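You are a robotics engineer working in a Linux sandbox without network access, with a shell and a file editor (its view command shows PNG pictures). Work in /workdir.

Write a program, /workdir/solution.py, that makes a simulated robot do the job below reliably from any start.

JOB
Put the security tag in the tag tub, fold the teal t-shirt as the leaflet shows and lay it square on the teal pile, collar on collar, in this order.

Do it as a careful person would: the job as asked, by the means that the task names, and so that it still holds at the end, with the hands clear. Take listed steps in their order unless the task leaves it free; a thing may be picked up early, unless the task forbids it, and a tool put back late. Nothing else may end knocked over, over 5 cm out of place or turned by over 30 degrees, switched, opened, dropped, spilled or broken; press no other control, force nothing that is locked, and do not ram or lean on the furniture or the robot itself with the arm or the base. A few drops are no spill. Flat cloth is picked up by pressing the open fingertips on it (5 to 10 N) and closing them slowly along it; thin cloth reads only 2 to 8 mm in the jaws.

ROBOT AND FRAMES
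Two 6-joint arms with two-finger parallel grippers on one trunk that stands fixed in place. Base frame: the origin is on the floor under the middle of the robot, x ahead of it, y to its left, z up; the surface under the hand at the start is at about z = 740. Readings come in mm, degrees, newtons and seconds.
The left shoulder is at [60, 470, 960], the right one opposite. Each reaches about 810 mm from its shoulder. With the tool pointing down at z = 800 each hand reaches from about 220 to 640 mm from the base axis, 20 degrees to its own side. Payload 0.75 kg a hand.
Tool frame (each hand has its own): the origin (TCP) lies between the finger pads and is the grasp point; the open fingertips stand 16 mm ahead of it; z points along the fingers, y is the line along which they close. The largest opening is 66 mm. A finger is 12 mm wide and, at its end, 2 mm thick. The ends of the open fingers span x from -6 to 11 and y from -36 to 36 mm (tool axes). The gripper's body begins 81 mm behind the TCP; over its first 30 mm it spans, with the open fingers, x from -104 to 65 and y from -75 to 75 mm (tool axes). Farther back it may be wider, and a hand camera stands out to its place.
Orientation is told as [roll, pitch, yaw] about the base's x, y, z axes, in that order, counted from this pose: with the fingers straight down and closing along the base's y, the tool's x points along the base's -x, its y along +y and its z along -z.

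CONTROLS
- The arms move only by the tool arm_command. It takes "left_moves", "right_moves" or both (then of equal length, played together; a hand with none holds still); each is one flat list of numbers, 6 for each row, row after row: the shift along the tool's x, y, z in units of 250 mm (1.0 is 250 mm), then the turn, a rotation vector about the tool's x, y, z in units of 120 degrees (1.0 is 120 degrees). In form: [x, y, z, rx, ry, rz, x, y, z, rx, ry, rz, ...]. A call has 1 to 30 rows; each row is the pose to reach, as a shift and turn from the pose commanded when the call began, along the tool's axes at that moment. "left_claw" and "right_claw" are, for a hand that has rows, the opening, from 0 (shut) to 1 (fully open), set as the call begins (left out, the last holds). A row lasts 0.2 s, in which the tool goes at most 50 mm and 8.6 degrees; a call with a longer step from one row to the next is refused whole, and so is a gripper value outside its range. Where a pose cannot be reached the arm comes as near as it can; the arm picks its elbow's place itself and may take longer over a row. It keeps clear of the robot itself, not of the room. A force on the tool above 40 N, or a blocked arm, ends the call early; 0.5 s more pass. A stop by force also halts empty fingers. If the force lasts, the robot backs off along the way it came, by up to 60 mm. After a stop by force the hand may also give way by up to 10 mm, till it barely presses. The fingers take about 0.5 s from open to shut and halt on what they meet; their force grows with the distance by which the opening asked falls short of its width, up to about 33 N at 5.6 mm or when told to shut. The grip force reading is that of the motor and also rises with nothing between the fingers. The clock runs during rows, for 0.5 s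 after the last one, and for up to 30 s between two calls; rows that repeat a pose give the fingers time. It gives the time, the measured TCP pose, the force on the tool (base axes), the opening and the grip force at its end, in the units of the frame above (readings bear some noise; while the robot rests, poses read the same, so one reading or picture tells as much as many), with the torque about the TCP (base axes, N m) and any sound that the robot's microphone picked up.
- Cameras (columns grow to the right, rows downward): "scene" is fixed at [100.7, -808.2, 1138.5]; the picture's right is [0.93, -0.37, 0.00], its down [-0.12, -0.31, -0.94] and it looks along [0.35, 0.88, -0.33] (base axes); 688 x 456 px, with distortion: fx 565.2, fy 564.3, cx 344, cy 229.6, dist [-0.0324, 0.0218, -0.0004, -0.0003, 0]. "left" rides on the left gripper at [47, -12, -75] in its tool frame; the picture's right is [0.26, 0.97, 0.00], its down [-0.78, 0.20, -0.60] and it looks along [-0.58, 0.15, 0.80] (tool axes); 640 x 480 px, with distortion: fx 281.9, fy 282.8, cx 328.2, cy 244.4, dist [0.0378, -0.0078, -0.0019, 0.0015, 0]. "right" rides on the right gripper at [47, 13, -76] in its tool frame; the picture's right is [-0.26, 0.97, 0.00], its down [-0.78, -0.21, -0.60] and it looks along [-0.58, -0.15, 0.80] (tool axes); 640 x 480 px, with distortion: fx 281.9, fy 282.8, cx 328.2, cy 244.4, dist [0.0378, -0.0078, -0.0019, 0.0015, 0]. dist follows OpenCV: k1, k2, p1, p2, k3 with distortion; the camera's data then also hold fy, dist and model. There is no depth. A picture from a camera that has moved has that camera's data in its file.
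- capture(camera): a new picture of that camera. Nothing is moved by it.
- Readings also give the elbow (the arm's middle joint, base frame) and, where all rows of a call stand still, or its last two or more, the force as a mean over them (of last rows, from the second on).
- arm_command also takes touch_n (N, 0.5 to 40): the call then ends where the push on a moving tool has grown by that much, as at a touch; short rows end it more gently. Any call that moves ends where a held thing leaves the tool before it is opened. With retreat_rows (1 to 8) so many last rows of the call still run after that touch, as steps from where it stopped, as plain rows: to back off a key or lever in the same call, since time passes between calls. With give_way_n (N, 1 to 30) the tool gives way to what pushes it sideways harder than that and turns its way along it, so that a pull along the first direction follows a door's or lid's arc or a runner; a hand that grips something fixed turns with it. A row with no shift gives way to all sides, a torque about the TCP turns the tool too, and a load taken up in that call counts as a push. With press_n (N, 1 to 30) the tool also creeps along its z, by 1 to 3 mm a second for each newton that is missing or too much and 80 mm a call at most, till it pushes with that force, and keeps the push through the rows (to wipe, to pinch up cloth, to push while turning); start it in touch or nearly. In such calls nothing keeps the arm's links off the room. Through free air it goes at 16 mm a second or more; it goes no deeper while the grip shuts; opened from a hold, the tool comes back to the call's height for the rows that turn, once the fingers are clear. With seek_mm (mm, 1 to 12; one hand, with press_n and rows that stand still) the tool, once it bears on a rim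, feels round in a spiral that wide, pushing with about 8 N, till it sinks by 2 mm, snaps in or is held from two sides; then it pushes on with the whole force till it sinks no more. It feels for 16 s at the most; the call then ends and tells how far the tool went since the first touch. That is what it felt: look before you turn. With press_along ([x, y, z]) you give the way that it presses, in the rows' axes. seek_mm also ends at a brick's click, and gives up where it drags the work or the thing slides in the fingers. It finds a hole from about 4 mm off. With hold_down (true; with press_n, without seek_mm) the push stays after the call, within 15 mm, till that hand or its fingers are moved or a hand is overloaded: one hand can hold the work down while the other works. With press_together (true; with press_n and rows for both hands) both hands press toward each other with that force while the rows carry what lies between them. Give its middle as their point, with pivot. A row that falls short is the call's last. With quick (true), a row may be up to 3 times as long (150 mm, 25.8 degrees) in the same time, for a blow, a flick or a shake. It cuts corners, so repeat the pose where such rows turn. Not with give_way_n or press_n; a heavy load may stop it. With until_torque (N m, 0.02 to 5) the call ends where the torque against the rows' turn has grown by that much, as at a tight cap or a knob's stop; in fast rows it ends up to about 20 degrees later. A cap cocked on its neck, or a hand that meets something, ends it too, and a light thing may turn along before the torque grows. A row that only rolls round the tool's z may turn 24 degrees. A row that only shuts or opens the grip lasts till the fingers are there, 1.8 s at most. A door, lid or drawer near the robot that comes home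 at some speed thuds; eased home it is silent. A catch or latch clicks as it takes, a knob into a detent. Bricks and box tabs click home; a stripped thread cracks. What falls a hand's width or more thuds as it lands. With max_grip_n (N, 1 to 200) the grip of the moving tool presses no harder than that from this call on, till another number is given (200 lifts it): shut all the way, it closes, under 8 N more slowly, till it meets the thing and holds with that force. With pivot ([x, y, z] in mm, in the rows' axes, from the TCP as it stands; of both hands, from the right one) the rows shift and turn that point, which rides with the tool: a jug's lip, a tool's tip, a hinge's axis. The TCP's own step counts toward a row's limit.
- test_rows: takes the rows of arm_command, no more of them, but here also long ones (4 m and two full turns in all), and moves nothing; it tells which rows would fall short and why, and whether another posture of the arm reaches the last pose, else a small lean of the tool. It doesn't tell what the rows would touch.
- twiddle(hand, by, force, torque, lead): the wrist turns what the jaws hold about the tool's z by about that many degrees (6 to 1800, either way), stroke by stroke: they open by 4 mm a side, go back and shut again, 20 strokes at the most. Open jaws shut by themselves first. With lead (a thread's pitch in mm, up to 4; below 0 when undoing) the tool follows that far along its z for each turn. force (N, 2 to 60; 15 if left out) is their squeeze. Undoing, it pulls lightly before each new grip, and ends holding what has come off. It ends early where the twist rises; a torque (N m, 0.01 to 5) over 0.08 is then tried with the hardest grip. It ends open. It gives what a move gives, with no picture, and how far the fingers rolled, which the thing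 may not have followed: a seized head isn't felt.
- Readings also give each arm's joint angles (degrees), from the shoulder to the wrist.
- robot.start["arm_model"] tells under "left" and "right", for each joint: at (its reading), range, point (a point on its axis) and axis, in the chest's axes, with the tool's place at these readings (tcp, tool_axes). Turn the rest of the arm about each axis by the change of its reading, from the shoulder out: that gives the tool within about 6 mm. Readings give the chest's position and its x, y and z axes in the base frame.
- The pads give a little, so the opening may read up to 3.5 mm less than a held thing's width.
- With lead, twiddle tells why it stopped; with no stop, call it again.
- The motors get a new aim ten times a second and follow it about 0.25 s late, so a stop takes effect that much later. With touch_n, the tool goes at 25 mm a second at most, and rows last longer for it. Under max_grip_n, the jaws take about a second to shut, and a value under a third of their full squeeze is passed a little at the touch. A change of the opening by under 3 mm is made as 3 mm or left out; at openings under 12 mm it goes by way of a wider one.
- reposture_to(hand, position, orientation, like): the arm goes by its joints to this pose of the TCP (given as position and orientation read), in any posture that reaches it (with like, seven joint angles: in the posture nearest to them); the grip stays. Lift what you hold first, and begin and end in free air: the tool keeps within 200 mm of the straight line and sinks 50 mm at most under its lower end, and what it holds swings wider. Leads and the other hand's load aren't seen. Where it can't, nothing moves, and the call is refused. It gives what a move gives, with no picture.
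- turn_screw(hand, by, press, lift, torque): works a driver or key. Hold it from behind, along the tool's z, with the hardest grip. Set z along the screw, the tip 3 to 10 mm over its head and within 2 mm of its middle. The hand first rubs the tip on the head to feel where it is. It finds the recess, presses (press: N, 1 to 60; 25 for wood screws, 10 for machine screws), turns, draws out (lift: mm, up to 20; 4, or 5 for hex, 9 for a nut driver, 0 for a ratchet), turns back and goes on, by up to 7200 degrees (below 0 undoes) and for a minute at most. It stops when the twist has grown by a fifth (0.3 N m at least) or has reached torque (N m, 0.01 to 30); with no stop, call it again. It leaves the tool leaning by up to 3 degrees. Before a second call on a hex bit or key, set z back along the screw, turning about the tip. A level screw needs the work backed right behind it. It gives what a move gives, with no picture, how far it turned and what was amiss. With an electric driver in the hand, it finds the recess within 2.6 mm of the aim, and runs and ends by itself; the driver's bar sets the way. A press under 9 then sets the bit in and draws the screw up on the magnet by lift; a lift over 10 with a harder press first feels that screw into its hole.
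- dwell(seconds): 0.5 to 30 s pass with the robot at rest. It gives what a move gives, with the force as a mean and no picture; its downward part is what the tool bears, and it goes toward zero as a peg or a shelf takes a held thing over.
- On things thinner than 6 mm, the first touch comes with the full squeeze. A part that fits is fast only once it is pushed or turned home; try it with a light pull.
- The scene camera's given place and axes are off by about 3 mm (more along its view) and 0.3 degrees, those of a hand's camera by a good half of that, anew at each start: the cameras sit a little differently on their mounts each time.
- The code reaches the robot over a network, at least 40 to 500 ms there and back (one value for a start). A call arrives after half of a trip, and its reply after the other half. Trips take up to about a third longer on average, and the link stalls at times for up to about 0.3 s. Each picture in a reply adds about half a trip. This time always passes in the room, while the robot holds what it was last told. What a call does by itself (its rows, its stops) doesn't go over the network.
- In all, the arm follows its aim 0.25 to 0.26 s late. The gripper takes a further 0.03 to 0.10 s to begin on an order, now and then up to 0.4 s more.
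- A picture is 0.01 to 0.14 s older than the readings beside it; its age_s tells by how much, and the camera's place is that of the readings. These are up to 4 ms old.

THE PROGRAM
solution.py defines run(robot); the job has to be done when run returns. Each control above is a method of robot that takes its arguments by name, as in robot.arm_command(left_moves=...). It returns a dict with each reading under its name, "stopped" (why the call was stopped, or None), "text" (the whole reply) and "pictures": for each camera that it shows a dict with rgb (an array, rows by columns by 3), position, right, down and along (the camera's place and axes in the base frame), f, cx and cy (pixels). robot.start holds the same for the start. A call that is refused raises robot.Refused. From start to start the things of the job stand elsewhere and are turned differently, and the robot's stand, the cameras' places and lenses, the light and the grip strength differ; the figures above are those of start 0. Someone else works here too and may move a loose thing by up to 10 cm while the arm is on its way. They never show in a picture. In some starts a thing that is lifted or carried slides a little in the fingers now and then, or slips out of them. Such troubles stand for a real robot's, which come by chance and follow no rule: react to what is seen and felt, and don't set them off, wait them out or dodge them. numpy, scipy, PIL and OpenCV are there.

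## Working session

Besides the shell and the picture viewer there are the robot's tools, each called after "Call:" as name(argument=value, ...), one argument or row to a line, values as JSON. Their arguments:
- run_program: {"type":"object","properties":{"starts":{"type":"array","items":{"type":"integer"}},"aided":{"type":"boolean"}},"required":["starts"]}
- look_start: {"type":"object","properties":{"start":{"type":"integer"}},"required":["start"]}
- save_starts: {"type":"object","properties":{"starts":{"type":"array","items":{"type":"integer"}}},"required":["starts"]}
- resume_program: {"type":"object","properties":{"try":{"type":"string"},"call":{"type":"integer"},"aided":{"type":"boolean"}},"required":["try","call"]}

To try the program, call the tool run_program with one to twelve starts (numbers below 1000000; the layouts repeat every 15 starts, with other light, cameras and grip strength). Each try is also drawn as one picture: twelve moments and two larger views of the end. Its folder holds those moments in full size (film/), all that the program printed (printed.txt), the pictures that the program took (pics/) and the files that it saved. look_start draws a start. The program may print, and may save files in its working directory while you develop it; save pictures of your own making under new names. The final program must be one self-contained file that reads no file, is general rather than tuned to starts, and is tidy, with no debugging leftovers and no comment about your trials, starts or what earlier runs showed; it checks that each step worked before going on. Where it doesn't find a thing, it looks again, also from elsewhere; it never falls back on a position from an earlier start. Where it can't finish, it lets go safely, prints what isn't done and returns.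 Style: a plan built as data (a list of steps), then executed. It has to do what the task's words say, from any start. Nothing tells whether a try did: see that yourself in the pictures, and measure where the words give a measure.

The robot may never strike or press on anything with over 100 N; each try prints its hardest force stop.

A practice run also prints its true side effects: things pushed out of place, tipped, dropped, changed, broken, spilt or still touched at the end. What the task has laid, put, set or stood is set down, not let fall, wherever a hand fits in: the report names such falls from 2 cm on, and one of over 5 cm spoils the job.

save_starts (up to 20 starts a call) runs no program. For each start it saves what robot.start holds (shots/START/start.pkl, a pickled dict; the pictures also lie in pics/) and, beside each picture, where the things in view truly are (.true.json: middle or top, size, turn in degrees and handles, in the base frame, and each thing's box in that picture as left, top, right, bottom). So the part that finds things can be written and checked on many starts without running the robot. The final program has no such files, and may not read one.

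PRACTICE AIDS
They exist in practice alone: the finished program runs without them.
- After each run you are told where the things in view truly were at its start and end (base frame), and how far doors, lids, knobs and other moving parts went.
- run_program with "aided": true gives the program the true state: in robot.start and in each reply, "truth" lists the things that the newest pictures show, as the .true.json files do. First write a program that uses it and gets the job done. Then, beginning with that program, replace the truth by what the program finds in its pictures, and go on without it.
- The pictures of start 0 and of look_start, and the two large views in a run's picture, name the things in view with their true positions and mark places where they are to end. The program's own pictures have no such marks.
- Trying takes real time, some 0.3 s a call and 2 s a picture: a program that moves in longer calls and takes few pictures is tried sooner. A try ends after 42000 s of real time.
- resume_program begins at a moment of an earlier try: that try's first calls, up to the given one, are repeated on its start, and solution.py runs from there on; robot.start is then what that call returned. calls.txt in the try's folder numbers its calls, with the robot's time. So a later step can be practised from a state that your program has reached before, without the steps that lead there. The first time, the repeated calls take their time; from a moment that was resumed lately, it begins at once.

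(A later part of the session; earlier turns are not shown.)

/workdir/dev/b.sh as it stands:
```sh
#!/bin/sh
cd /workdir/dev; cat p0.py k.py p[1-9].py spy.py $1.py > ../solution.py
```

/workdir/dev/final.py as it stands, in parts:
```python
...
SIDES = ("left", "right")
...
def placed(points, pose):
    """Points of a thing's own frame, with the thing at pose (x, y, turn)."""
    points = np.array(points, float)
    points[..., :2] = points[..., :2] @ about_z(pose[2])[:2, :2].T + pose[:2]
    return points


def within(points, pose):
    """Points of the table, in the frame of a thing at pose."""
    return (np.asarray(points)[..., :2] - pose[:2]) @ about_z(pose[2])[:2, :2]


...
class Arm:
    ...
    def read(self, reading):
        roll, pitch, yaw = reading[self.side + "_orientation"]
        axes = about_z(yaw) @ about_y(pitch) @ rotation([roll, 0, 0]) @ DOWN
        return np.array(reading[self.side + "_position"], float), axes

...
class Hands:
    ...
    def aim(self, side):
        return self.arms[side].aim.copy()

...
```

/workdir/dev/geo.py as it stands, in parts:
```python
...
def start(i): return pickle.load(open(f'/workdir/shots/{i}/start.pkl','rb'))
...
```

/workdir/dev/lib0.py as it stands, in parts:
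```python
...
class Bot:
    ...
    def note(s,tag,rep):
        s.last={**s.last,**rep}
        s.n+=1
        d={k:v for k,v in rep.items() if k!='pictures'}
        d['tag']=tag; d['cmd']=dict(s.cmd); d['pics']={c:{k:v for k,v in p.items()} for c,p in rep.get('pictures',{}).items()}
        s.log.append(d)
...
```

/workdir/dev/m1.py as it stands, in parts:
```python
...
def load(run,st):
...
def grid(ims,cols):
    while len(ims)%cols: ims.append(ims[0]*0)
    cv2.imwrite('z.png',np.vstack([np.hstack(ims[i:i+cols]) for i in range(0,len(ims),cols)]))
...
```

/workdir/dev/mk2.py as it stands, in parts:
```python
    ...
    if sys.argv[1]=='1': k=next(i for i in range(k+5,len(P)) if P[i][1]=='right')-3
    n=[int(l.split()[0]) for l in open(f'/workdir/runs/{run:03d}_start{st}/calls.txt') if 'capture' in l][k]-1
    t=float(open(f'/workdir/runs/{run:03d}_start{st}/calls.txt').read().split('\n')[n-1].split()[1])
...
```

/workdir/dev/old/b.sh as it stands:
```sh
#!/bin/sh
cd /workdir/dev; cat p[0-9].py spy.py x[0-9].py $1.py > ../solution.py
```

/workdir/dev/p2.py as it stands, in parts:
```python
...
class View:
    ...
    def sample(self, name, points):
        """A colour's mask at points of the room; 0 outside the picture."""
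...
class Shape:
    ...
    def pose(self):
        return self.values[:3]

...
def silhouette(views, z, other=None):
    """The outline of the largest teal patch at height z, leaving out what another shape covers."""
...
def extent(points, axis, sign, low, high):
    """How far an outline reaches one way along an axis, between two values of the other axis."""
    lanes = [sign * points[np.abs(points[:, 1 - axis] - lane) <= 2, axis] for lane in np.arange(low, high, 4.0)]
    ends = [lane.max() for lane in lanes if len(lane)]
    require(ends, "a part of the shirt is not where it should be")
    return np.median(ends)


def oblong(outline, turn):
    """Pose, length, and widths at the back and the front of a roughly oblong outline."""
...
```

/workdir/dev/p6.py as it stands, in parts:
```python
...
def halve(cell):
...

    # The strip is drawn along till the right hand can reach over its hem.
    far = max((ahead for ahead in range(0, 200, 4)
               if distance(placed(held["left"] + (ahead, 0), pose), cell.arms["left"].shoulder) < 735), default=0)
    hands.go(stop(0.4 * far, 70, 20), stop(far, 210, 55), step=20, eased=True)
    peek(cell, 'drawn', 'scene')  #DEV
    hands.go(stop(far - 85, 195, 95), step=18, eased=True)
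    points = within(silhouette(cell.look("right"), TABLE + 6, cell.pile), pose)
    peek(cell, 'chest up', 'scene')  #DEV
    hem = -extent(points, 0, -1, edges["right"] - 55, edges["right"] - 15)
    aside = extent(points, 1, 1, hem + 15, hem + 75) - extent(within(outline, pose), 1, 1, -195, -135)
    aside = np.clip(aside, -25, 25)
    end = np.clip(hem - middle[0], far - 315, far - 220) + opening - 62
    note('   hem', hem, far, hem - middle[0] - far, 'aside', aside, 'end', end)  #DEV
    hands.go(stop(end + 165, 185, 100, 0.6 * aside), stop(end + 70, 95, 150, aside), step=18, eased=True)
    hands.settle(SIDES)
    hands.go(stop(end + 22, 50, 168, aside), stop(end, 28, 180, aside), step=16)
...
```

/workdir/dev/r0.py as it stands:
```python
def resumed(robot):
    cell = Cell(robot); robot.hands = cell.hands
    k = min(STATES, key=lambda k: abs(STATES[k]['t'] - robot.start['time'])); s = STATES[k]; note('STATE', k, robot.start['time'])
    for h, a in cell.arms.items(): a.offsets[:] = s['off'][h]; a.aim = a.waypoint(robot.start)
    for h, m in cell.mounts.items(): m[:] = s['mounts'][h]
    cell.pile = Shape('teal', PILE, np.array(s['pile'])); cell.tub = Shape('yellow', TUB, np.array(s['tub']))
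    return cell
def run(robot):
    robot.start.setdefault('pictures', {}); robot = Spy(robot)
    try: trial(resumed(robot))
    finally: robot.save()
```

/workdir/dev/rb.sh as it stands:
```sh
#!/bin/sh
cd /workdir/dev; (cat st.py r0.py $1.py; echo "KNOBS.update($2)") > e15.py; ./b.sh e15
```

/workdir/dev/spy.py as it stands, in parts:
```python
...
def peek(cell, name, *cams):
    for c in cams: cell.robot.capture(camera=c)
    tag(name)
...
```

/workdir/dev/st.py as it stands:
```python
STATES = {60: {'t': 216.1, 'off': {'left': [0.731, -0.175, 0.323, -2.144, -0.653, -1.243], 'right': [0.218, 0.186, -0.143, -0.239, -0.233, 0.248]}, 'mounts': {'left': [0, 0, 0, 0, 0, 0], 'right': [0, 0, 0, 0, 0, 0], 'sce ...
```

Call:
run_program(
  starts=[406,411,417,405,407,408,409,413,414,415,416,419],
)

```text
start 406: the program ran to its end; ended at 291 s after 164 calls; force stops 0; side effects: none; picture: runs/062_start406/film.png
truly, at the start (base frame, mm): security tag middle [270.0, 297.0, 751.0], turned 86.0 degrees; tag tub top [343.0, -331.0, 744.0], turned -99.0 degrees; teal t-shirt middle [430.0, 76.0, 744.0], its own corners (two of the hem, then the upper outer ends) [[225.0, 241.0, 746.0], [522.0, 95.0, 747.0], [544.0, -182.0, 743.0], [474.0, 316.0, 741.0]], the middle of its top edge [596.0, 79.0, 742.0], 75% lying open; tag tub middle [343.0, -331.0, 760.0], turned -99.0 degrees
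truly, at the end (base frame, mm): security tag middle [345.0, -327.0, 755.0], turned -144.0 degrees; tag tub top [343.0, -331.0, 744.0], turned -99.0 degrees; teal t-shirt middle [559.0, -364.0, 816.0], its own corners (two of the hem, then the upper outer ends) [[638.0, -331.0, 814.0], [659.0, -384.0, 814.0], [612.0, -433.0, 813.0], [583.0, -397.0, 829.0]], the middle of its top edge [663.0, -332.0, 804.0], 28% lying open; folded teal t-shirt middle [572.0, -363.0, 792.0], turned -78.0 degrees; tag tub middle [343.0, -331.0, 760.0], turned -99.0 degrees; folded teal t-shirt middle [576.0, -355.0, 771.0], turned -76.0 degrees; folded teal t-shirt middle [573.0, -356.0, 750.0], turned -77.0 degrees
Done.

start 411: the program ran to its end; ended at 311 s after 166 calls; force stops 0; side effects: none; picture: runs/062_start411/film.png
truly, at the start (base frame, mm): security tag middle [329.0, 346.0, 751.0], turned -101.0 degrees; tag tub top [282.0, -323.0, 744.0], turned -103.0 degrees; teal t-shirt middle [478.0, 105.0, 744.0], its own corners (two of the hem, then the upper outer ends) [[244.0, 227.0, 746.0], [564.0, 141.0, 747.0], [640.0, -126.0, 743.0], [474.0, 349.0, 741.0]], the middle of its top edge [639.0, 140.0, 742.0], 75% lying open; tag tub middle [282.0, -323.0, 760.0], turned -103.0 degrees; folded teal t-shirt middle [491.0, -322.0, 792.0], turned -93.0 degrees; folded teal t-shirt middle [497.0, -319.0, 771.0], turned -92.0 degrees; folded teal t-shirt middle [491.0, -327.0, 750.0], turned -94.0 degrees
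truly, at the end (base frame, mm): security tag middle [281.0, -320.0, 755.0], turned 32.0 degrees; tag tub top [282.0, -323.0, 744.0], turned -103.0 degrees; teal t-shirt middle [481.0, -326.0, 815.0], its own corners (two of the hem, then the upper outer ends) [[550.0, -314.0, 810.0], [528.0, -389.0, 817.0], [512.0, -401.0, 823.0], [543.0, -343.0, 812.0]], the middle of its top edge [597.0, -331.0, 804.0], 30% lying open; folded teal t-shirt middle [483.0, -328.0, 792.0], turned -97.0 degrees; folded teal t-shirt middle [488.0, -327.0, 771.0], turned -94.0 degrees; folded teal t-shirt middle [485.0, -329.0, 750.0], turned -96.0 degrees; tag tub middle [282.0, -323.0, 760.0], turned -103.0 degrees
Done.

start 417: the program ran to its end; ended at 319 s after 177 calls; force stops 0; side effects: none; picture: runs/062_start417/film.png
truly, at the start (base frame, mm): security tag middle [410.0, 323.0, 751.0], turned 26.0 degrees; tag tub top [264.0, -344.0, 744.0], turned -95.0 degrees; teal t-shirt middle [431.0, 1.0, 744.0], its own corners (two of the hem, then the upper outer ends) [[221.0, 162.0, 745.0], [522.0, 23.0, 747.0], [551.0, -254.0, 743.0], [469.0, 242.0, 741.0]], the middle of its top edge [596.0, 8.0, 742.0], 75% lying open; tag tub middle [264.0, -344.0, 760.0], turned -95.0 degrees; folded teal t-shirt middle [482.0, -482.0, 792.0], turned -73.0 degrees; folded teal t-shirt middle [486.0, -475.0, 771.0], turned -72.0 degrees
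truly, at the end (base frame, mm): security tag middle [260.0, -345.0, 755.0], turned 39.0 degrees; tag tub top [264.0, -344.0, 744.0], turned -95.0 degrees; teal t-shirt middle [489.0, -475.0, 813.0], its own corners (two of the hem, then the upper outer ends) [[511.0, -448.0, 814.0], [533.0, -541.0, 807.0], [530.0, -488.0, 803.0], [602.0, -417.0, 787.0]], the middle of its top edge [633.0, -491.0, 792.0], 33% lying open; folded teal t-shirt middle [493.0, -474.0, 792.0], turned -75.0 degrees; folded teal t-shirt middle [497.0, -469.0, 771.0], turned -73.0 degrees; folded teal t-shirt middle [493.0, -469.0, 750.0], turned -75.0 degrees
put the security tag in the tub: the fingers missed the tag
put the security tag in the tub: the tag is not in the tub
Done.

start 405: the program ran to its end; ended at 340 s after 157 calls; force stops 0; side effects: none; picture: runs/062_start405/film.png
truly, at the start (base frame, mm): security tag middle [411.0, 321.0, 751.0], turned -129.0 degrees; tag tub top [371.0, -288.0, 744.0], turned -61.0 degrees; teal t-shirt middle [501.0, 142.0, 744.0], its own corners (two of the hem, then the upper outer ends) [[294.0, 305.0, 745.0], [593.0, 162.0, 747.0], [618.0, -115.0, 743.0], [543.0, 382.0, 741.0]], the middle of its top edge [666.0, 147.0, 742.0], 75% lying open; tag tub middle [371.0, -288.0, 760.0], turned -61.0 degrees
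truly, at the end (base frame, mm): security tag middle [374.0, -289.0, 755.0], turned 165.0 degrees; tag tub top [371.0, -288.0, 744.0], turned -61.0 degrees; teal t-shirt middle [602.0, -314.0, 815.0], its own corners (two of the hem, then the upper outer ends) [[667.0, -269.0, 813.0], [711.0, -332.0, 814.0], [657.0, -340.0, 811.0], [664.0, -329.0, 826.0]], the middle of its top edge [701.0, -271.0, 804.0], 29% lying open; tag tub middle [371.0, -288.0, 760.0], turned -61.0 degrees; folded teal t-shirt middle [610.0, -311.0, 792.0], turned -65.0 degrees; folded teal t-shirt middle [614.0, -314.0, 771.0], turned -63.0 degrees; folded teal t-shirt middle [611.0, -316.0, 750.0], turned -65.0 degrees
Done.

start 407: the program ran to its end; ended at 327 s after 167 calls; force stops 0; side effects: none; picture: runs/062_start407/film.png
truly, at the start (base frame, mm): security tag middle [474.0, 412.0, 751.0], turned 11.0 degrees; tag tub top [327.0, -330.0, 744.0], turned -95.0 degrees; teal t-shirt middle [499.0, 60.0, 744.0], its own corners (two of the hem, then the upper outer ends) [[305.0, 239.0, 746.0], [592.0, 73.0, 747.0], [595.0, -205.0, 742.0], [559.0, 296.0, 741.0]], the middle of its top edge [664.0, 52.0, 742.0], 75% lying open; tag tub middle [327.0, -330.0, 760.0], turned -95.0 degrees
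truly, at the end (base frame, mm): security tag middle [321.0, -333.0, 755.0], turned 38.0 degrees; tag tub top [327.0, -330.0, 744.0], turned -95.0 degrees; teal t-shirt middle [520.0, -422.0, 815.0], its own corners (two of the hem, then the upper outer ends) [[588.0, -396.0, 815.0], [589.0, -456.0, 809.0], [569.0, -502.0, 813.0], [580.0, -448.0, 825.0]], the middle of its top edge [636.0, -430.0, 803.0], 29% lying open; folded teal t-shirt middle [523.0, -416.0, 792.0], turned -91.0 degrees; folded teal t-shirt middle [530.0, -416.0, 771.0], turned -89.0 degrees; folded teal t-shirt middle [525.0, -418.0, 750.0], turned -91.0 degrees; tag tub middle [327.0, -330.0, 760.0], turned -95.0 degrees
Done.

start 408: the program ran to its end; ended at 320 s after 153 calls; force stops 0; side effects: none; picture: runs/062_start408/film.png
truly, at the start (base frame, mm): security tag middle [327.0, 425.0, 751.0], turned 36.0 degrees; tag tub top [269.0, -329.0, 744.0], turned -92.0 degrees; teal t-shirt middle [442.0, 114.0, 744.0], its own corners (two of the hem, then the upper outer ends) [[229.0, 269.0, 746.0], [533.0, 138.0, 747.0], [569.0, -137.0, 743.0], [474.0, 356.0, 741.0]], the middle of its top edge [607.0, 126.0, 742.0], 75% lying open; tag tub middle [269.0, -329.0, 760.0], turned -92.0 degrees; folded teal t-shirt middle [500.0, -337.0, 792.0], turned -68.0 degrees; folded teal t-shirt middle [503.0, -334.0, 771.0], turned -67.0 degrees; folded teal t-shirt middle [501.0, -340.0, 750.0], turned -69.0 degrees
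truly, at the end (base frame, mm): security tag middle [264.0, -334.0, 755.0], turned 44.0 degrees; tag tub top [269.0, -329.0, 744.0], turned -92.0 degrees; teal t-shirt middle [500.0, -339.0, 815.0], its own corners (two of the hem, then the upper outer ends) [[554.0, -300.0, 819.0], [585.0, -360.0, 817.0], [564.0, -388.0, 821.0], [578.0, -348.0, 827.0]], the middle of its top edge [610.0, -299.0, 804.0], 28% lying open; folded teal t-shirt middle [506.0, -334.0, 792.0], turned -71.0 degrees; folded teal t-shirt middle [509.0, -332.0, 771.0], turned -69.0 degrees; folded teal t-shirt middle [506.0, -333.0, 750.0], turned -71.0 degrees; tag tub middle [269.0, -329.0, 760.0], turned -92.0 degrees
Done.

start 409: the program ran to its end; ended at 305 s after 176 calls; force stops 0; side effects: none; picture: runs/062_start409/film.png
truly, at the start (base frame, mm): security tag middle [334.0, 396.0, 751.0], turned -28.0 degrees; tag tub top [350.0, -366.0, 744.0], turned -91.0 degrees; teal t-shirt middle [464.0, 99.0, 744.0], its own corners (two of the hem, then the upper outer ends) [[240.0, 238.0, 746.0], [554.0, 129.0, 747.0], [609.0, -143.0, 743.0], [479.0, 343.0, 741.0]], the middle of its top edge [628.0, 122.0, 742.0], 75% lying open; tag tub middle [350.0, -366.0, 760.0], turned -91.0 degrees
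truly, at the end (base frame, mm): security tag middle [345.0, -368.0, 755.0], turned 48.0 degrees; tag tub top [350.0, -366.0, 744.0], turned -91.0 degrees; teal t-shirt middle [551.0, -357.0, 815.0], its own corners (two of the hem, then the upper outer ends) [[611.0, -303.0, 812.0], [630.0, -391.0, 807.0], [601.0, -407.0, 811.0], [606.0, -365.0, 827.0]], the middle of its top edge [665.0, -328.0, 803.0], 30% lying open; folded teal t-shirt middle [556.0, -355.0, 792.0], turned -75.0 degrees; tag tub middle [350.0, -366.0, 760.0], turned -91.0 degrees; folded teal t-shirt middle [560.0, -349.0, 771.0], turned -74.0 degrees; folded teal t-shirt middle [557.0, -350.0, 750.0], turned -75.0 degrees
put the security tag in the tub: the fingers missed the tag
put the security tag in the tub: the tag is not in the tub
Done.

start 413: the program ran to its end; ended at 280 s after 154 calls; force stops 0; side effects: none; picture: runs/062_start413/film.png
truly, at the start (base frame, mm): security tag middle [323.0, 376.0, 751.0], turned -35.0 degrees; tag tub top [300.0, -336.0, 744.0], turned -99.0 degrees; teal t-shirt middle [462.0, 107.0, 744.0], its own corners (two of the hem, then the upper outer ends) [[244.0, 255.0, 745.0], [553.0, 133.0, 747.0], [597.0, -141.0, 743.0], [487.0, 349.0, 741.0]], the middle of its top edge [627.0, 123.0, 742.0], 75% lying open; tag tub middle [300.0, -336.0, 760.0], turned -99.0 degrees; folded teal t-shirt middle [545.0, -309.0, 792.0], turned -88.0 degrees; folded teal t-shirt middle [553.0, -302.0, 771.0], turned -87.0 degrees; folded teal t-shirt middle [546.0, -310.0, 750.0], turned -90.0 degrees
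truly, at the end (base frame, mm): security tag middle [296.0, -339.0, 755.0], turned 36.0 degrees; tag tub top [300.0, -336.0, 744.0], turned -99.0 degrees; teal t-shirt middle [542.0, -313.0, 814.0], its own corners (two of the hem, then the upper outer ends) [[603.0, -288.0, 811.0], [600.0, -377.0, 810.0], [593.0, -369.0, 815.0], [604.0, -328.0, 813.0]], the middle of its top edge [660.0, -317.0, 798.0], 31% lying open; folded teal t-shirt middle [541.0, -313.0, 792.0], turned -92.0 degrees; tag tub middle [300.0, -336.0, 760.0], turned -99.0 degrees; folded teal t-shirt middle [547.0, -312.0, 771.0], turned -91.0 degrees; folded teal t-shirt middle [543.0, -313.0, 750.0], turned -91.0 degrees
Done.

start 414: the program ran to its end; ended at 289 s after 160 calls; force stops 0; side effects: none; picture: runs/062_start414/film.png
truly, at the start (base frame, mm): security tag middle [346.0, 301.0, 751.0], turned -79.0 degrees; teal t-shirt middle [431.0, 35.0, 744.0], its own corners (two of the hem, then the upper outer ends) [[229.0, 204.0, 746.0], [524.0, 52.0, 747.0], [540.0, -226.0, 743.0], [481.0, 274.0, 741.0]], the middle of its top edge [597.0, 34.0, 742.0], 75% lying open; folded teal t-shirt middle [468.0, -371.0, 792.0], turned -71.0 degrees; folded teal t-shirt middle [472.0, -365.0, 771.0], turned -70.0 degrees; tag tub middle [260.0, -351.0, 760.0], turned -85.0 degrees; folded teal t-shirt middle [469.0, -371.0, 750.0], turned -73.0 degrees; folding leaflet middle [708.0, 44.0, 873.0], turned -89.0 degrees
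truly, at the end (base frame, mm): security tag middle [256.0, -349.0, 755.0], turned -40.0 degrees; tag tub top [260.0, -351.0, 744.0], turned -85.0 degrees; teal t-shirt middle [473.0, -377.0, 815.0], its own corners (two of the hem, then the upper outer ends) [[540.0, -332.0, 810.0], [563.0, -411.0, 810.0], [539.0, -431.0, 819.0], [530.0, -378.0, 808.0]], the middle of its top edge [588.0, -351.0, 804.0], 29% lying open; folded teal t-shirt middle [481.0, -368.0, 792.0], turned -75.0 degrees; folded teal t-shirt middle [485.0, -364.0, 771.0], turned -73.0 degrees; folded teal t-shirt middle [482.0, -364.0, 750.0], turned -75.0 degrees; tag tub middle [260.0, -351.0, 760.0], turned -85.0 degrees; folding leaflet middle [708.0, 44.0, 873.0], turned -89.0 degrees
Done.

start 415: the program ran to its end; ended at 291 s after 160 calls; force stops 0; side effects: none; picture: runs/062_start415/film.png
truly, at the start (base frame, mm): security tag middle [419.0, 320.0, 751.0], turned -7.0 degrees; tag tub top [305.0, -334.0, 744.0], turned -117.0 degrees; teal t-shirt middle [434.0, -29.0, 744.0], its own corners (two of the hem, then the upper outer ends) [[224.0, 129.0, 746.0], [526.0, -6.0, 747.0], [557.0, -283.0, 743.0], [470.0, 212.0, 741.0]], the middle of its top edge [600.0, -20.0, 742.0], 75% lying open; tag tub middle [305.0, -334.0, 760.0], turned -117.0 degrees
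truly, at the end (base frame, mm): security tag middle [299.0, -337.0, 755.0], turned 16.0 degrees; tag tub top [305.0, -334.0, 744.0], turned -117.0 degrees; teal t-shirt middle [519.0, -473.0, 815.0], its own corners (two of the hem, then the upper outer ends) [[577.0, -473.0, 817.0], [587.0, -518.0, 811.0], [553.0, -560.0, 816.0], [547.0, -518.0, 828.0]], the middle of its top edge [634.0, -480.0, 804.0], 28% lying open; folded teal t-shirt middle [530.0, -467.0, 792.0], turned -98.0 degrees; folded teal t-shirt middle [535.0, -473.0, 771.0], turned -98.0 degrees; folded teal t-shirt middle [531.0, -474.0, 750.0], turned -100.0 degrees
Done.

start 416: the program ran to its end; ended at 357 s after 166 calls; force stops 0; side effects: none; picture: runs/062_start416/film.png
truly, at the start (base frame, mm): security tag middle [233.0, 430.0, 751.0], turned 63.0 degrees; tag tub top [236.0, -293.0, 744.0], turned -90.0 degrees; teal t-shirt middle [433.0, 118.0, 744.0], its own corners (two of the hem, then the upper outer ends) [[203.0, 247.0, 744.0], [521.0, 151.0, 747.0], [585.0, -119.0, 743.0], [439.0, 362.0, 741.0]], the middle of its top edge [596.0, 147.0, 742.0], 75% lying open; folded teal t-shirt middle [433.0, -312.0, 792.0], turned -90.0 degrees; folded teal t-shirt middle [441.0, -307.0, 771.0], turned -89.0 degrees; tag tub middle [236.0, -293.0, 760.0], turned -90.0 degrees; folded teal t-shirt middle [433.0, -315.0, 750.0], turned -92.0 degrees; folding leaflet middle [724.0, -41.0, 873.0], turned -95.0 degrees
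truly, at the end (base frame, mm): security tag middle [237.0, -290.0, 755.0], turned -134.0 degrees; tag tub top [236.0, -293.0, 744.0], turned -90.0 degrees; teal t-shirt middle [416.0, -315.0, 814.0], its own corners (two of the hem, then the upper outer ends) [[479.0, -276.0, 812.0], [483.0, -354.0, 808.0], [497.0, -401.0, 813.0], [482.0, -319.0, 809.0]], the middle of its top edge [535.0, -307.0, 804.0], 31% lying open; folded teal t-shirt middle [426.0, -318.0, 792.0], turned -94.0 degrees; folded teal t-shirt middle [430.0, -316.0, 771.0], turned -92.0 degrees; folded teal t-shirt middle [426.0, -317.0, 750.0], turned -93.0 degrees; tag tub middle [236.0, -293.0, 760.0], turned -90.0 degrees
Done.

start 419: the program ran to its end; ended at 328 s after 155 calls; force stops 0; side effects: none; picture: runs/062_start419/film.png
truly, at the start (base frame, mm): security tag middle [354.0, 405.0, 751.0], turned -120.0 degrees; tag tub top [256.0, -289.0, 744.0], turned -67.0 degrees; teal t-shirt middle [443.0, 178.0, 744.0], its own corners (two of the hem, then the upper outer ends) [[223.0, 324.0, 746.0], [533.0, 205.0, 747.0], [580.0, -69.0, 743.0], [465.0, 421.0, 741.0]], the middle of its top edge [608.0, 196.0, 742.0], 75% lying open; tag tub middle [256.0, -289.0, 760.0], turned -67.0 degrees; folded teal t-shirt middle [476.0, -328.0, 792.0], turned -98.0 degrees; folded teal t-shirt middle [482.0, -329.0, 771.0], turned -96.0 degrees; folded teal t-shirt middle [475.0, -337.0, 750.0], turned -99.0 degrees
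truly, at the end (base frame, mm): security tag middle [250.0, -290.0, 755.0], turned -28.0 degrees; tag tub top [256.0, -289.0, 744.0], turned -67.0 degrees; teal t-shirt middle [463.0, -329.0, 816.0], its own corners (two of the hem, then the upper outer ends) [[545.0, -300.0, 822.0], [519.0, -401.0, 818.0], [522.0, -388.0, 811.0], [501.0, -356.0, 831.0]], the middle of its top edge [572.0, -351.0, 804.0], 30% lying open; folded teal t-shirt middle [472.0, -330.0, 792.0], turned -101.0 degrees; folded teal t-shirt middle [477.0, -336.0, 771.0], turned -99.0 degrees; folded teal t-shirt middle [473.0, -336.0, 750.0], turned -101.0 degrees; tag tub middle [256.0, -289.0, 760.0], turned -67.0 degrees; folding leaflet middle [742.0, 157.0, 873.0], turned -97.0 degrees
Done.
```

```bash
cd /workdir/dev && python3 m2.py 62 406 411 417 405 407 408 409 413 414 415 416 419
```

```text
406 pats 1 LxW [226. 204.] W back/front [178. 196.] turn -2.0 most out f/b/l/r [-7.  4.  9.  6.]
411 pats 1 LxW [239. 204.] W back/front [187. 196.] turn 0.1 most out f/b/l/r [ 8.  2. 11.  4.]
417 pats 1 LxW [245. 203.] W back/front [182. 189.] turn -0.9 most out f/b/l/r [ 7.  8.  4. 10.]
405 pats 1 LxW [225. 199.] W back/front [179. 193.] turn -1.4 most out f/b/l/r [-7.  4.  6.  4.]
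407 pats 1 LxW [231. 195.] W back/front [177. 192.] turn -0.5 most out f/b/l/r [-0.  2.  0.  6.]
408 pats 0 LxW [236. 196.] W back/front [173. 194.] turn 0.0 most out f/b/l/r [5. 1. 4. 4.]
409 pats 1 LxW [231. 198.] W back/front [184. 194.] turn -2.2 most out f/b/l/r [-1.  4.  5.  4.]
413 pats 1 LxW [231. 203.] W back/front [184. 200.] turn -0.5 most out f/b/l/r [-1.  3.  9.  4.]
414 pats 1 LxW [229. 200.] W back/front [183. 193.] turn -0.9 most out f/b/l/r [-4.  4.  0. 11.]
415 pats 1 LxW [232. 189.] W back/front [178. 187.] turn 0.0 most out f/b/l/r [-1.  4. -1.  1.]
416 pats 2 LxW [248. 202.] W back/front [187. 196.] turn 2.0 most out f/b/l/r [12.  7. 14. -1.]
419 pats 0 LxW [223. 202.] W back/front [186. 199.] turn -0.5 most out f/b/l/r [-8.  2.  6.  6.]
```

View /workdir/dev/z.png

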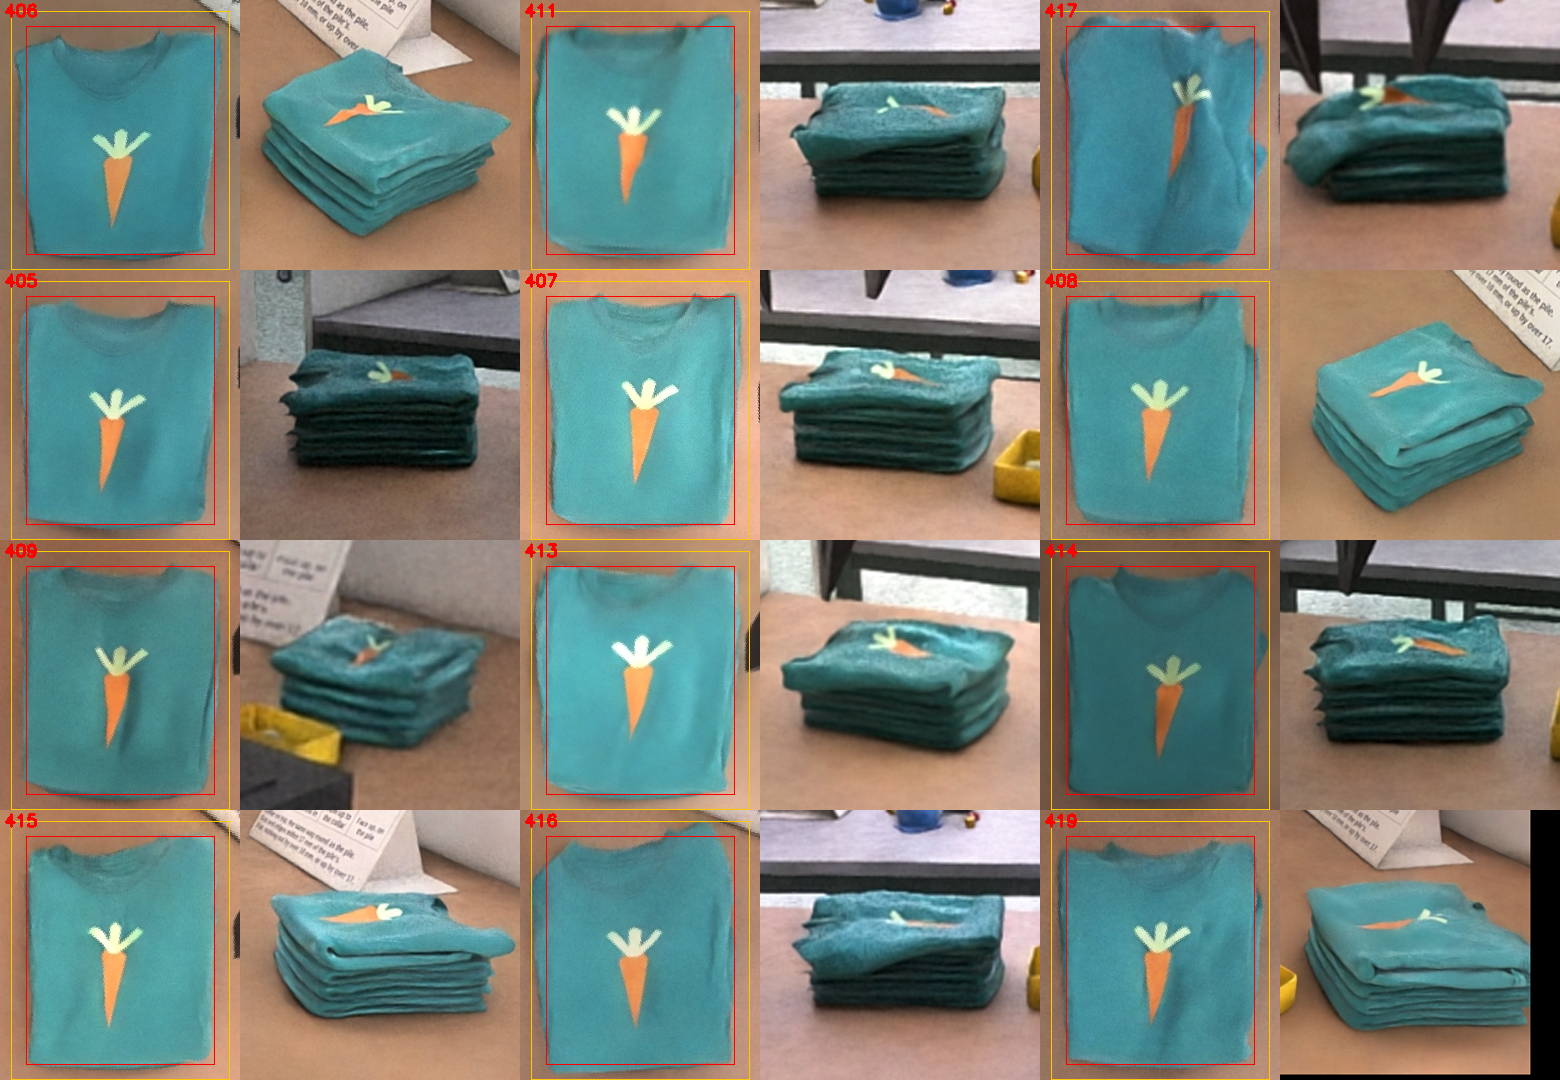

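```bash
cd /workdir/dev && cat m3.py; python3 m3.py 62 417 416 411
```

```text
"""m3.py RUN STARTS : every overhead left+right pair after the spreading"""
from m1 import *
rows=[]
def ortho(v,z=748,x0=160,x1=640,y0=-200,y1=360,s=.55):
    X,Y=np.meshgrid(np.arange(x1,x0,-1/s),np.arange(y1,y0,-1/s),indexing='ij'); return v.sample('rgb',np.dstack([X,Y,np.full_like(X,z)])).astype(np.uint8)
for st in sys.argv[2:]:
    cell,P,view=load(int(sys.argv[1]),st); ims=[]
    for a,b in zip(P[7:],P[8:]):
        if a[1]=='left' and b[1]=='right' and 1150<a[2]['position'][2]<1190 and -215<b[2]['position'][1]:
            out,im=ortho(view(*a)),ortho(view(*b)); dark=(out.max(2)<75)&(im.max(2)>out.max(2)); out[dark]=im[dark]
            out=np.ascontiguousarray(out); cv2.putText(out,f'{st} {a[0]}',(4,16),0,0.55,(0,0,255),2); ims.append(out)
    rows+=ims[-5:]
grid(rows,5)
```

View /workdir/dev/z.png

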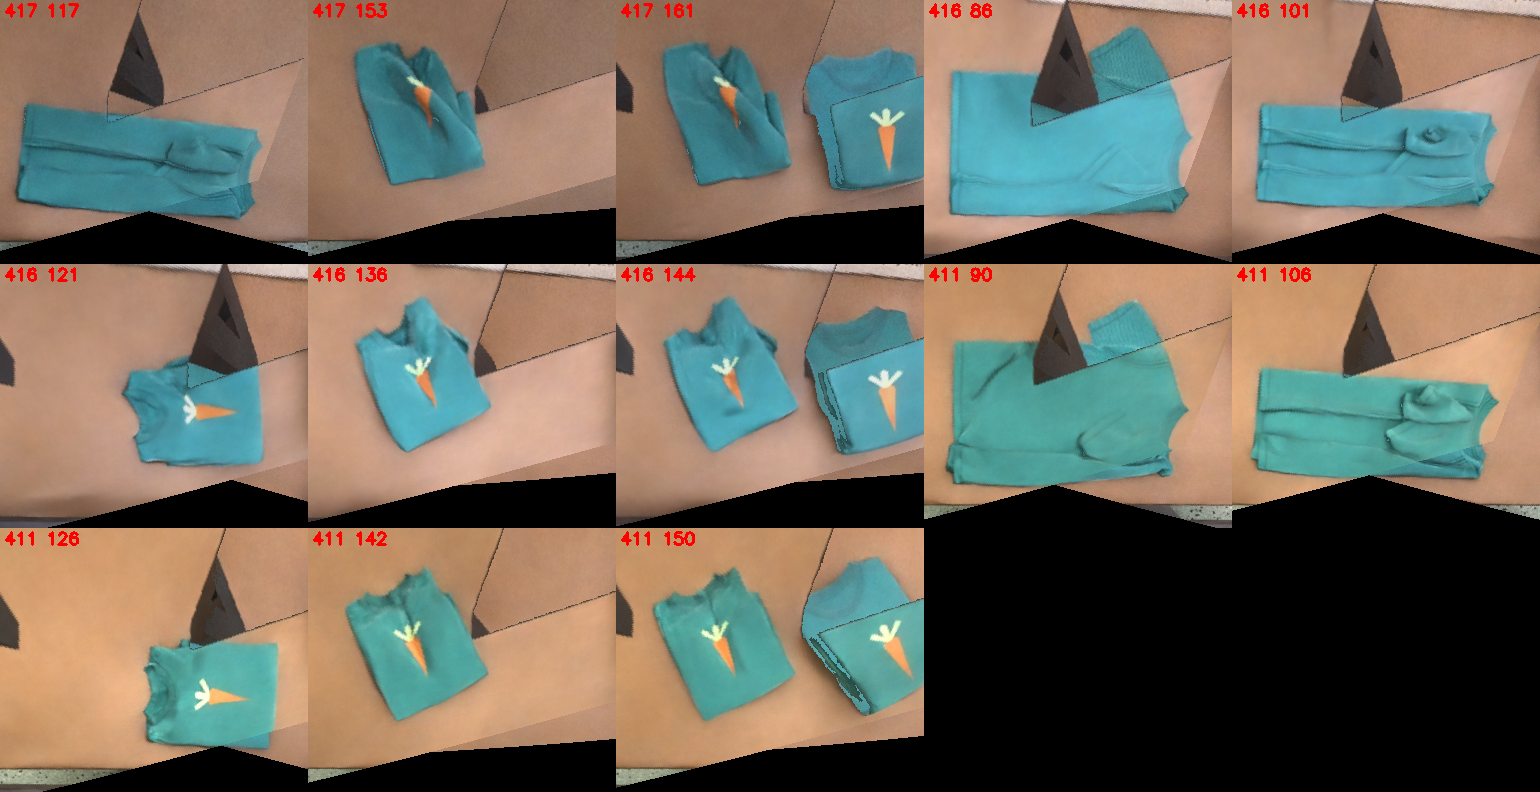

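```bash
cd /workdir/dev && ls ../runs/062_start417/pics | grep png | tail -32 | tr '\n' ' '; cat > m7.py <<'E'
from m1 import *
cell,P,view=load(62,417); ims=[]
def ortho(v,z=750,x0=160,x1=640,y0=-280,y1=360,s=.8):
    X,Y=np.meshgrid(np.arange(x1,x0,-1/s),np.arange(y1,y0,-1/s),indexing='ij'); return v.sample('rgb',np.dstack([X,Y,np.full_like(X,z)])).astype(np.uint8)
for q in P:
    if 120<q[0]<156:
        im=np.ascontiguousarray(ortho(view(*q))); cv2.putText(im,f'{q[0]} {q[1]}',(4,16),0,0.55,(0,0,255),2); ims.append(im); print(q[0],q[1],q[2]['position'])
grid(ims,3)
E
python3 m7.py
```

```text
090_scene.png 092_left.png 093_right.png 094_scene.png 100_left.png 101_right.png 103_left.png 104_right.png 117_left.png 118_right.png 129_right.png 138_left.png 139_right.png 141_left.png 142_right.png 144_right.png 145_scene.png 153_left.png 154_right.png 161_left.png 162_right.png 163_scene.png 178_right.png 185_right.png 194_left.png 195_right.png 197_right.png 198_scene.png 204_left.png 205_right.png 208_right.png 209_scene.png 129 right [367.2, -142.3, 1040.8]
138 left [234.3, 117.6, 1190.5]
139 right [233.8, -185.4, 1181.2]
141 left [339.1, 256.6, 1148.5]
142 right [242.1, -434.9, 1192.1]
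144 right [354.7, -635.5, 1186.4]
145 scene [232.1, 839.2, 1215.0]
153 left [254.3, 154.4, 1184.8]
154 right [285.3, -132.8, 1181.7]
```

View /workdir/dev/z.png

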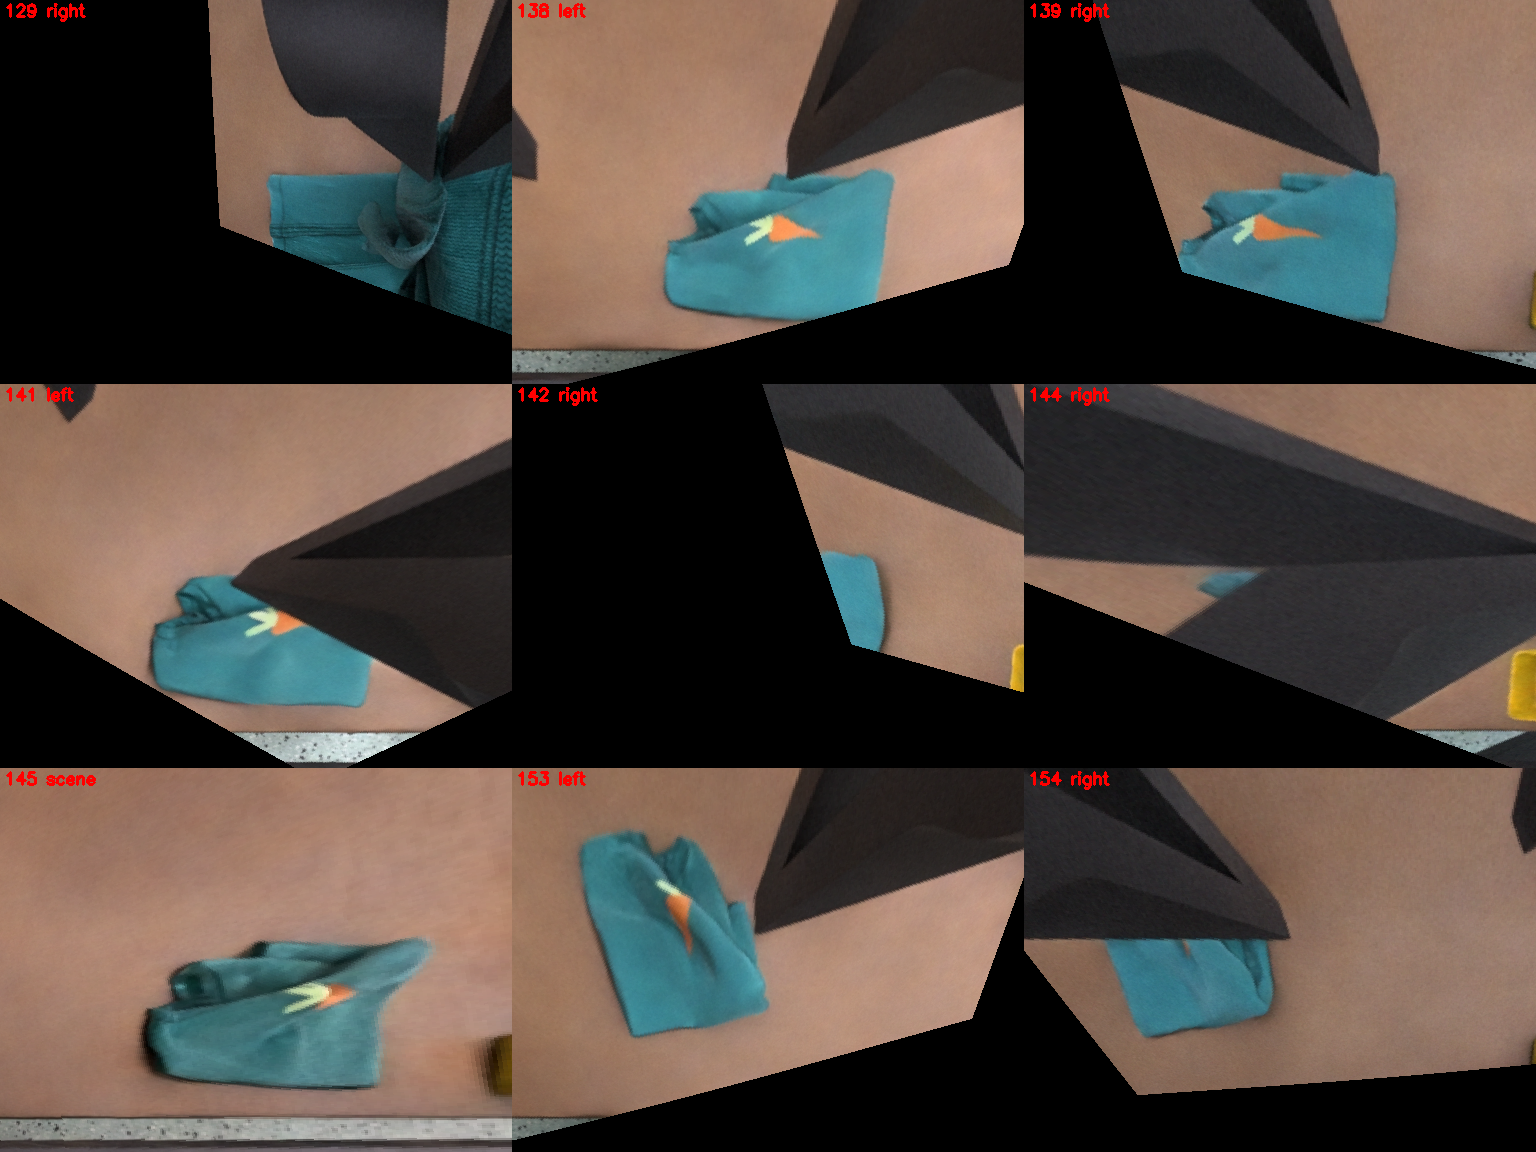

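```bash
cd /workdir/dev && cat > mk4.py <<'E'
"""mk4.py RUN:START ... : state at the look at the strip (final-build tries)"""
from m1 import *
D={}
for a in sys.argv[1:]:
    run,st=map(int,a.split(':')); cell,P,view=load(run,st)
    k=next(i for i in range(20,len(P)) if P[i][1]=='right' and P[i-1][1]=='right' and P[i-2][1]=='left' and 990<P[i][2]['position'][2]<1075 and P[i][2]['position'][1]>-250 and P[i-1][2]['position'][2]>1150 and P[i-1][2]['position'][1]>-100)
    lines=open(f'/workdir/runs/{run:03d}_start{st}/calls.txt').read().split('\n'); caps=[int(l.split()[0]) for l in lines if 'capture' in l]
    n=caps[k-5]-1; t=float(lines[n-1].split()[1])
    D[st]=dict(t=t,off={h:a.offsets.round(3).tolist() for h,a in cell.arms.items()},mounts={h:m.round(3).tolist() for h,m in cell.mounts.items()},pile=cell.pile.pose.round(1).tolist(),tub=cell.tub.pose.round(1).tolist()); print(run,st,'strip look',n,t,'chest up',caps[k-3],P[k][0])
    o=S.silhouette([view(*q) for q in P[k-2:k]],748,cell.pile); pose,L,W=S.oblong(o,-90); pts=S.within(o,pose); er=S.extent(pts,1,1,L/2-80,L/2-30)
    q=S.within(S.silhouette([view(*P[k])],746,cell.pile),pose); hem=-S.extent(q,0,-1,er-55,er-15); print('  strip',pose,L,W,'hem',hem,S.placed((hem,er-35),pose)); print('  ',lines[caps[k-3]-1:caps[k-3]+7])
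open('st.py','w').write('STATES = '+repr(D)+'\n')
E
python3 mk4.py 62:417 62:416 62:411 61:309; grep -h '   hem' ../runs/056*/notes.txt | cut -c1-140
```

```text
62 417 strip look 95 150.6 chest up 105 129
  strip [343. 112. -95.] 424.1186887675797 [177. 168.] hem 85.00440788983906 [383.  24.]
   ['105 174.1 s capture', '106 177.9 s arm_command', '107 180.2 s arm_command', '108 186.2 s arm_command', '109 189.2 s arm_command', '110 191.1 s arm_command', '111 196.5 s arm_command', '112 196.7 s capture']
62 416 strip look 78 160.0 chest up 88 112
  strip [356. 104. -91.] 421.7479450127172 [180. 173.] hem 52.44590738275882 [405.  50.]
   ['88 182.4 s capture', '89 186.7 s arm_command', '90 189.2 s arm_command', '91 191.2 s arm_command', '92 194.8 s arm_command', '93 197.3 s arm_command', '94 203.5 s arm_command', '95 203.9 s capture']
62 411 strip look 84 144.8 chest up 94 117
  strip [347. 109. -93.] 413.2723317120435 [189. 174.] hem 78.30836002398624 [394.  29.]
   ['94 165.1 s capture', '95 169.1 s arm_command', '96 171.3 s arm_command', '97 177.8 s arm_command', '98 180.9 s arm_command', '99 183.0 s arm_command', '100 189.2 s arm_command', '101 189.3 s capture']
61 309 strip look 71 127.9 chest up 81 103
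  strip [337. 119. -92.] 427.79694300328566 [182. 165.] hem 81.82754849499948 [380.  36.]
   ['81 147.2 s capture', '82 150.9 s arm_command', '83 153.2 s arm_command', '84 159.2 s arm_command', '85 162.3 s arm_command', '86 164.3 s arm_command', '87 169.6 s arm_command', '88 169.6 s capture']
   hem 83.58218522441696 160 -271.0435933955956 aside 6.846531510421201 end -127.04359339559561
   hem 85.9716429784486 160 -270.5718240458006 aside 0.8884330024625058 end -126.5718240458006
   hem 64.44396244357631 152 -279.33421279164236 aside -1.5783835608665555 end -143.3342127916424
   hem 87.10114522921384 160 -272.6133317395563 aside -1.4658058213675105 end -128.61333173955632
   hem 64.387908826891 140 -273.9696754623429 aside 8.103797339643194 end -149.96967546234288
   hem 93.9341622690175 164 -267.4932399841764 aside -2.964400077864724 end -119.49323998417641
   hem 88.11043360053579 160 -267.30437324712426 aside -1.480764131257473 end -123.30437324712425
   hem 40.06670434506566 112 -268.71374418819 aside -4.170064176638363 end -172.71374418819
   hem 45.01124144078402 128 -279.4055353115917 aside -9.76596698214449 end -167.40553531159168
   hem 68.61516960397736 148 -274.9366707088889 aside 0.3356906793715666 end -142.93667070888893
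   hem 72.98627966994079 144 -268.8117254513181 aside -4.3733028363807165 end -140.8117254513181
   hem 89.39916519704337 168 -271.6630991818554 aside -0.16520867897348523 end -119.66309918185539
```

```bash
cd /workdir/dev && cat > r17.py <<'E'
def trial(cell):
    note({k: v for k, v in cell.robot.start.items() if 'grip' in k or 'force' in k or k == 'text'})
    for h in SIDES: note(h, cell.hands.aim(h))
    peek(cell, 'x', 'scene', 'left', 'right')
E
./rb.sh r17 ""; grep -A7 'chest down' ../runs/056_start6[01]/notes.txt | cut -c30-200
```

```text
:#### chest down
- 90 t=164.4 w=1759 l n=1 at=[ 277.8   46.5  772.2 -182.6   -2.9    0. ] miss=[ 1.8  0.7 -4.2] F=[  5.7 -11.    0.4] g=22.4 gf=0.0 
- 90 t=164.4 w=1759 r n=1 at=[416.3  43.6 767.8  -2.6 -15.2  24.9] miss=[ 2.9 -0.2  0.2] F=[-2.9 -3.4  0.8] g=22.0 gf=0.0 
- 91 t=167.7 w=1803 l n=12 at=[ 279.4   99.7  843.1 -183.2   -3.4   -0.3] miss=[ 2.7  3.3 -8. ] F=[ 2.1 -4.1 -4.3] g=22.4 gf=0.1 
- 91 t=167.7 w=1803 r n=12 at=[421.6  95.2 829.4  -3.4  -8.1  35.4] miss=[ 0.3  4.  12.5] F=[17.1 18.9 -4.3] g=22.0 gf=0.1 
- 92 t=170.0 w=1805 l n=6 at=[ 287.3  269.2  935.2 -182.9   -3.3   -0.7] miss=[  4.8   3.7 -10.2] F=[ 6.7 -6.6 -0.1] g=22.4 gf=0.0 
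- 92 t=170.0 w=1805 r n=6 at=[ 440.2 -125.3  936.2   -0.6  -14.8   -0.1] miss=[-0.4  5.3  3.8] F=[ 4.6  3.8 -1.8] g=22.0 gf=0.2 
- 93 t=176.2 w=1809 l n=27 at=[ 275.4  124.8 1100.5   -0.1   -0.1   -0.4] miss=[  4.7   5.1 -10.4] F=[-5.1 10.6 -6.7] g=65.8 gf=0.1 

:#### chest down
- 99 t=185.1 w=2013 l n=1 at=[ 283.6   52.3  772.2 -183.6   -2.9    0. ] miss=[-1.2 -1.1 -4.2] F=[ 0.9 -0.1 -0.6] g=22.1 gf=0.0 
- 99 t=185.1 w=2013 r n=1 at=[414.   42.9 764.   -3.5 -14.8  23.7] miss=[0.1 1.2 4. ] F=[-3.2 -3.6  2.5] g=22.4 gf=0.0 
-100 t=188.7 w=2098 l n=13 at=[ 285.9  106.1  841.1 -183.3   -3.    -0.3] miss=[-0.2  0.9 -6.2] F=[ 2.2 -4.  -3.8] g=22.1 gf=0.1 
-100 t=188.7 w=2098 r n=13 at=[417.5  96.6 830.9  -3.6  -7.9  34.4] miss=[-0.1  3.2 11. ] F=[ 8.8  8.6 -4.8] g=22.4 gf=0.5 
-101 t=190.9 w=2126 l n=7 at=[ 293.9  275.3  934.1 -183.5   -2.8   -1. ] miss=[ 1.9  1.6 -9.2] F=[ 5.6 -6.4  0.6] g=22.1 gf=0.0 
-101 t=190.9 w=2126 r n=7 at=[ 439.4 -121.1  933.    -0.2  -14.6   -0. ] miss=[0.4 1.2 7.1] F=[18.8 16.4  1.3] g=22.4 gf=0.1 
-102 t=196.6 w=2130 l n=24 at=[ 280.1  128.1 1097.4   -0.     0.2   -0.5] miss=[-0.   1.7 -7.3] F=[-4.6  9.6 -7.7] g=66.0 gf=0.1 
```

Call:
resume_program(
  try="062_start417",
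  call=107,
  aided=true,
)

```text
start 417: the program ran to its end; ended at 180 s after 3 calls; force stops 0; side effects: wj tee is still touched; picture: runs/063_start417/film.png
truly, at the start (base frame, mm): security tag middle [410.0, 323.0, 751.0], turned 26.0 degrees; tag tub top [264.0, -344.0, 744.0], turned -95.0 degrees; teal t-shirt middle [431.0, 1.0, 744.0], its own corners (two of the hem, then the upper outer ends) [[221.0, 162.0, 745.0], [522.0, 23.0, 747.0], [551.0, -254.0, 743.0], [469.0, 242.0, 741.0]], the middle of its top edge [596.0, 8.0, 742.0], 75% lying open; tag tub middle [264.0, -344.0, 760.0], turned -95.0 degrees; folded teal t-shirt middle [482.0, -482.0, 792.0], turned -73.0 degrees; folded teal t-shirt middle [486.0, -475.0, 771.0], turned -72.0 degrees
truly, at the end (base frame, mm): teal t-shirt middle [337.0, -44.0, 757.0], its own corners (two of the hem, then the upper outer ends) [[304.0, 17.0, 753.0], [355.0, 29.0, 749.0], [371.0, -11.0, 749.0], [364.0, -21.0, 768.0]], the middle of its top edge [351.0, 10.0, 784.0], 23% lying open; tag tub middle [264.0, -344.0, 760.0], turned -95.0 degrees; folding leaflet middle [805.0, -153.0, 873.0], turned -90.0 degrees
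```

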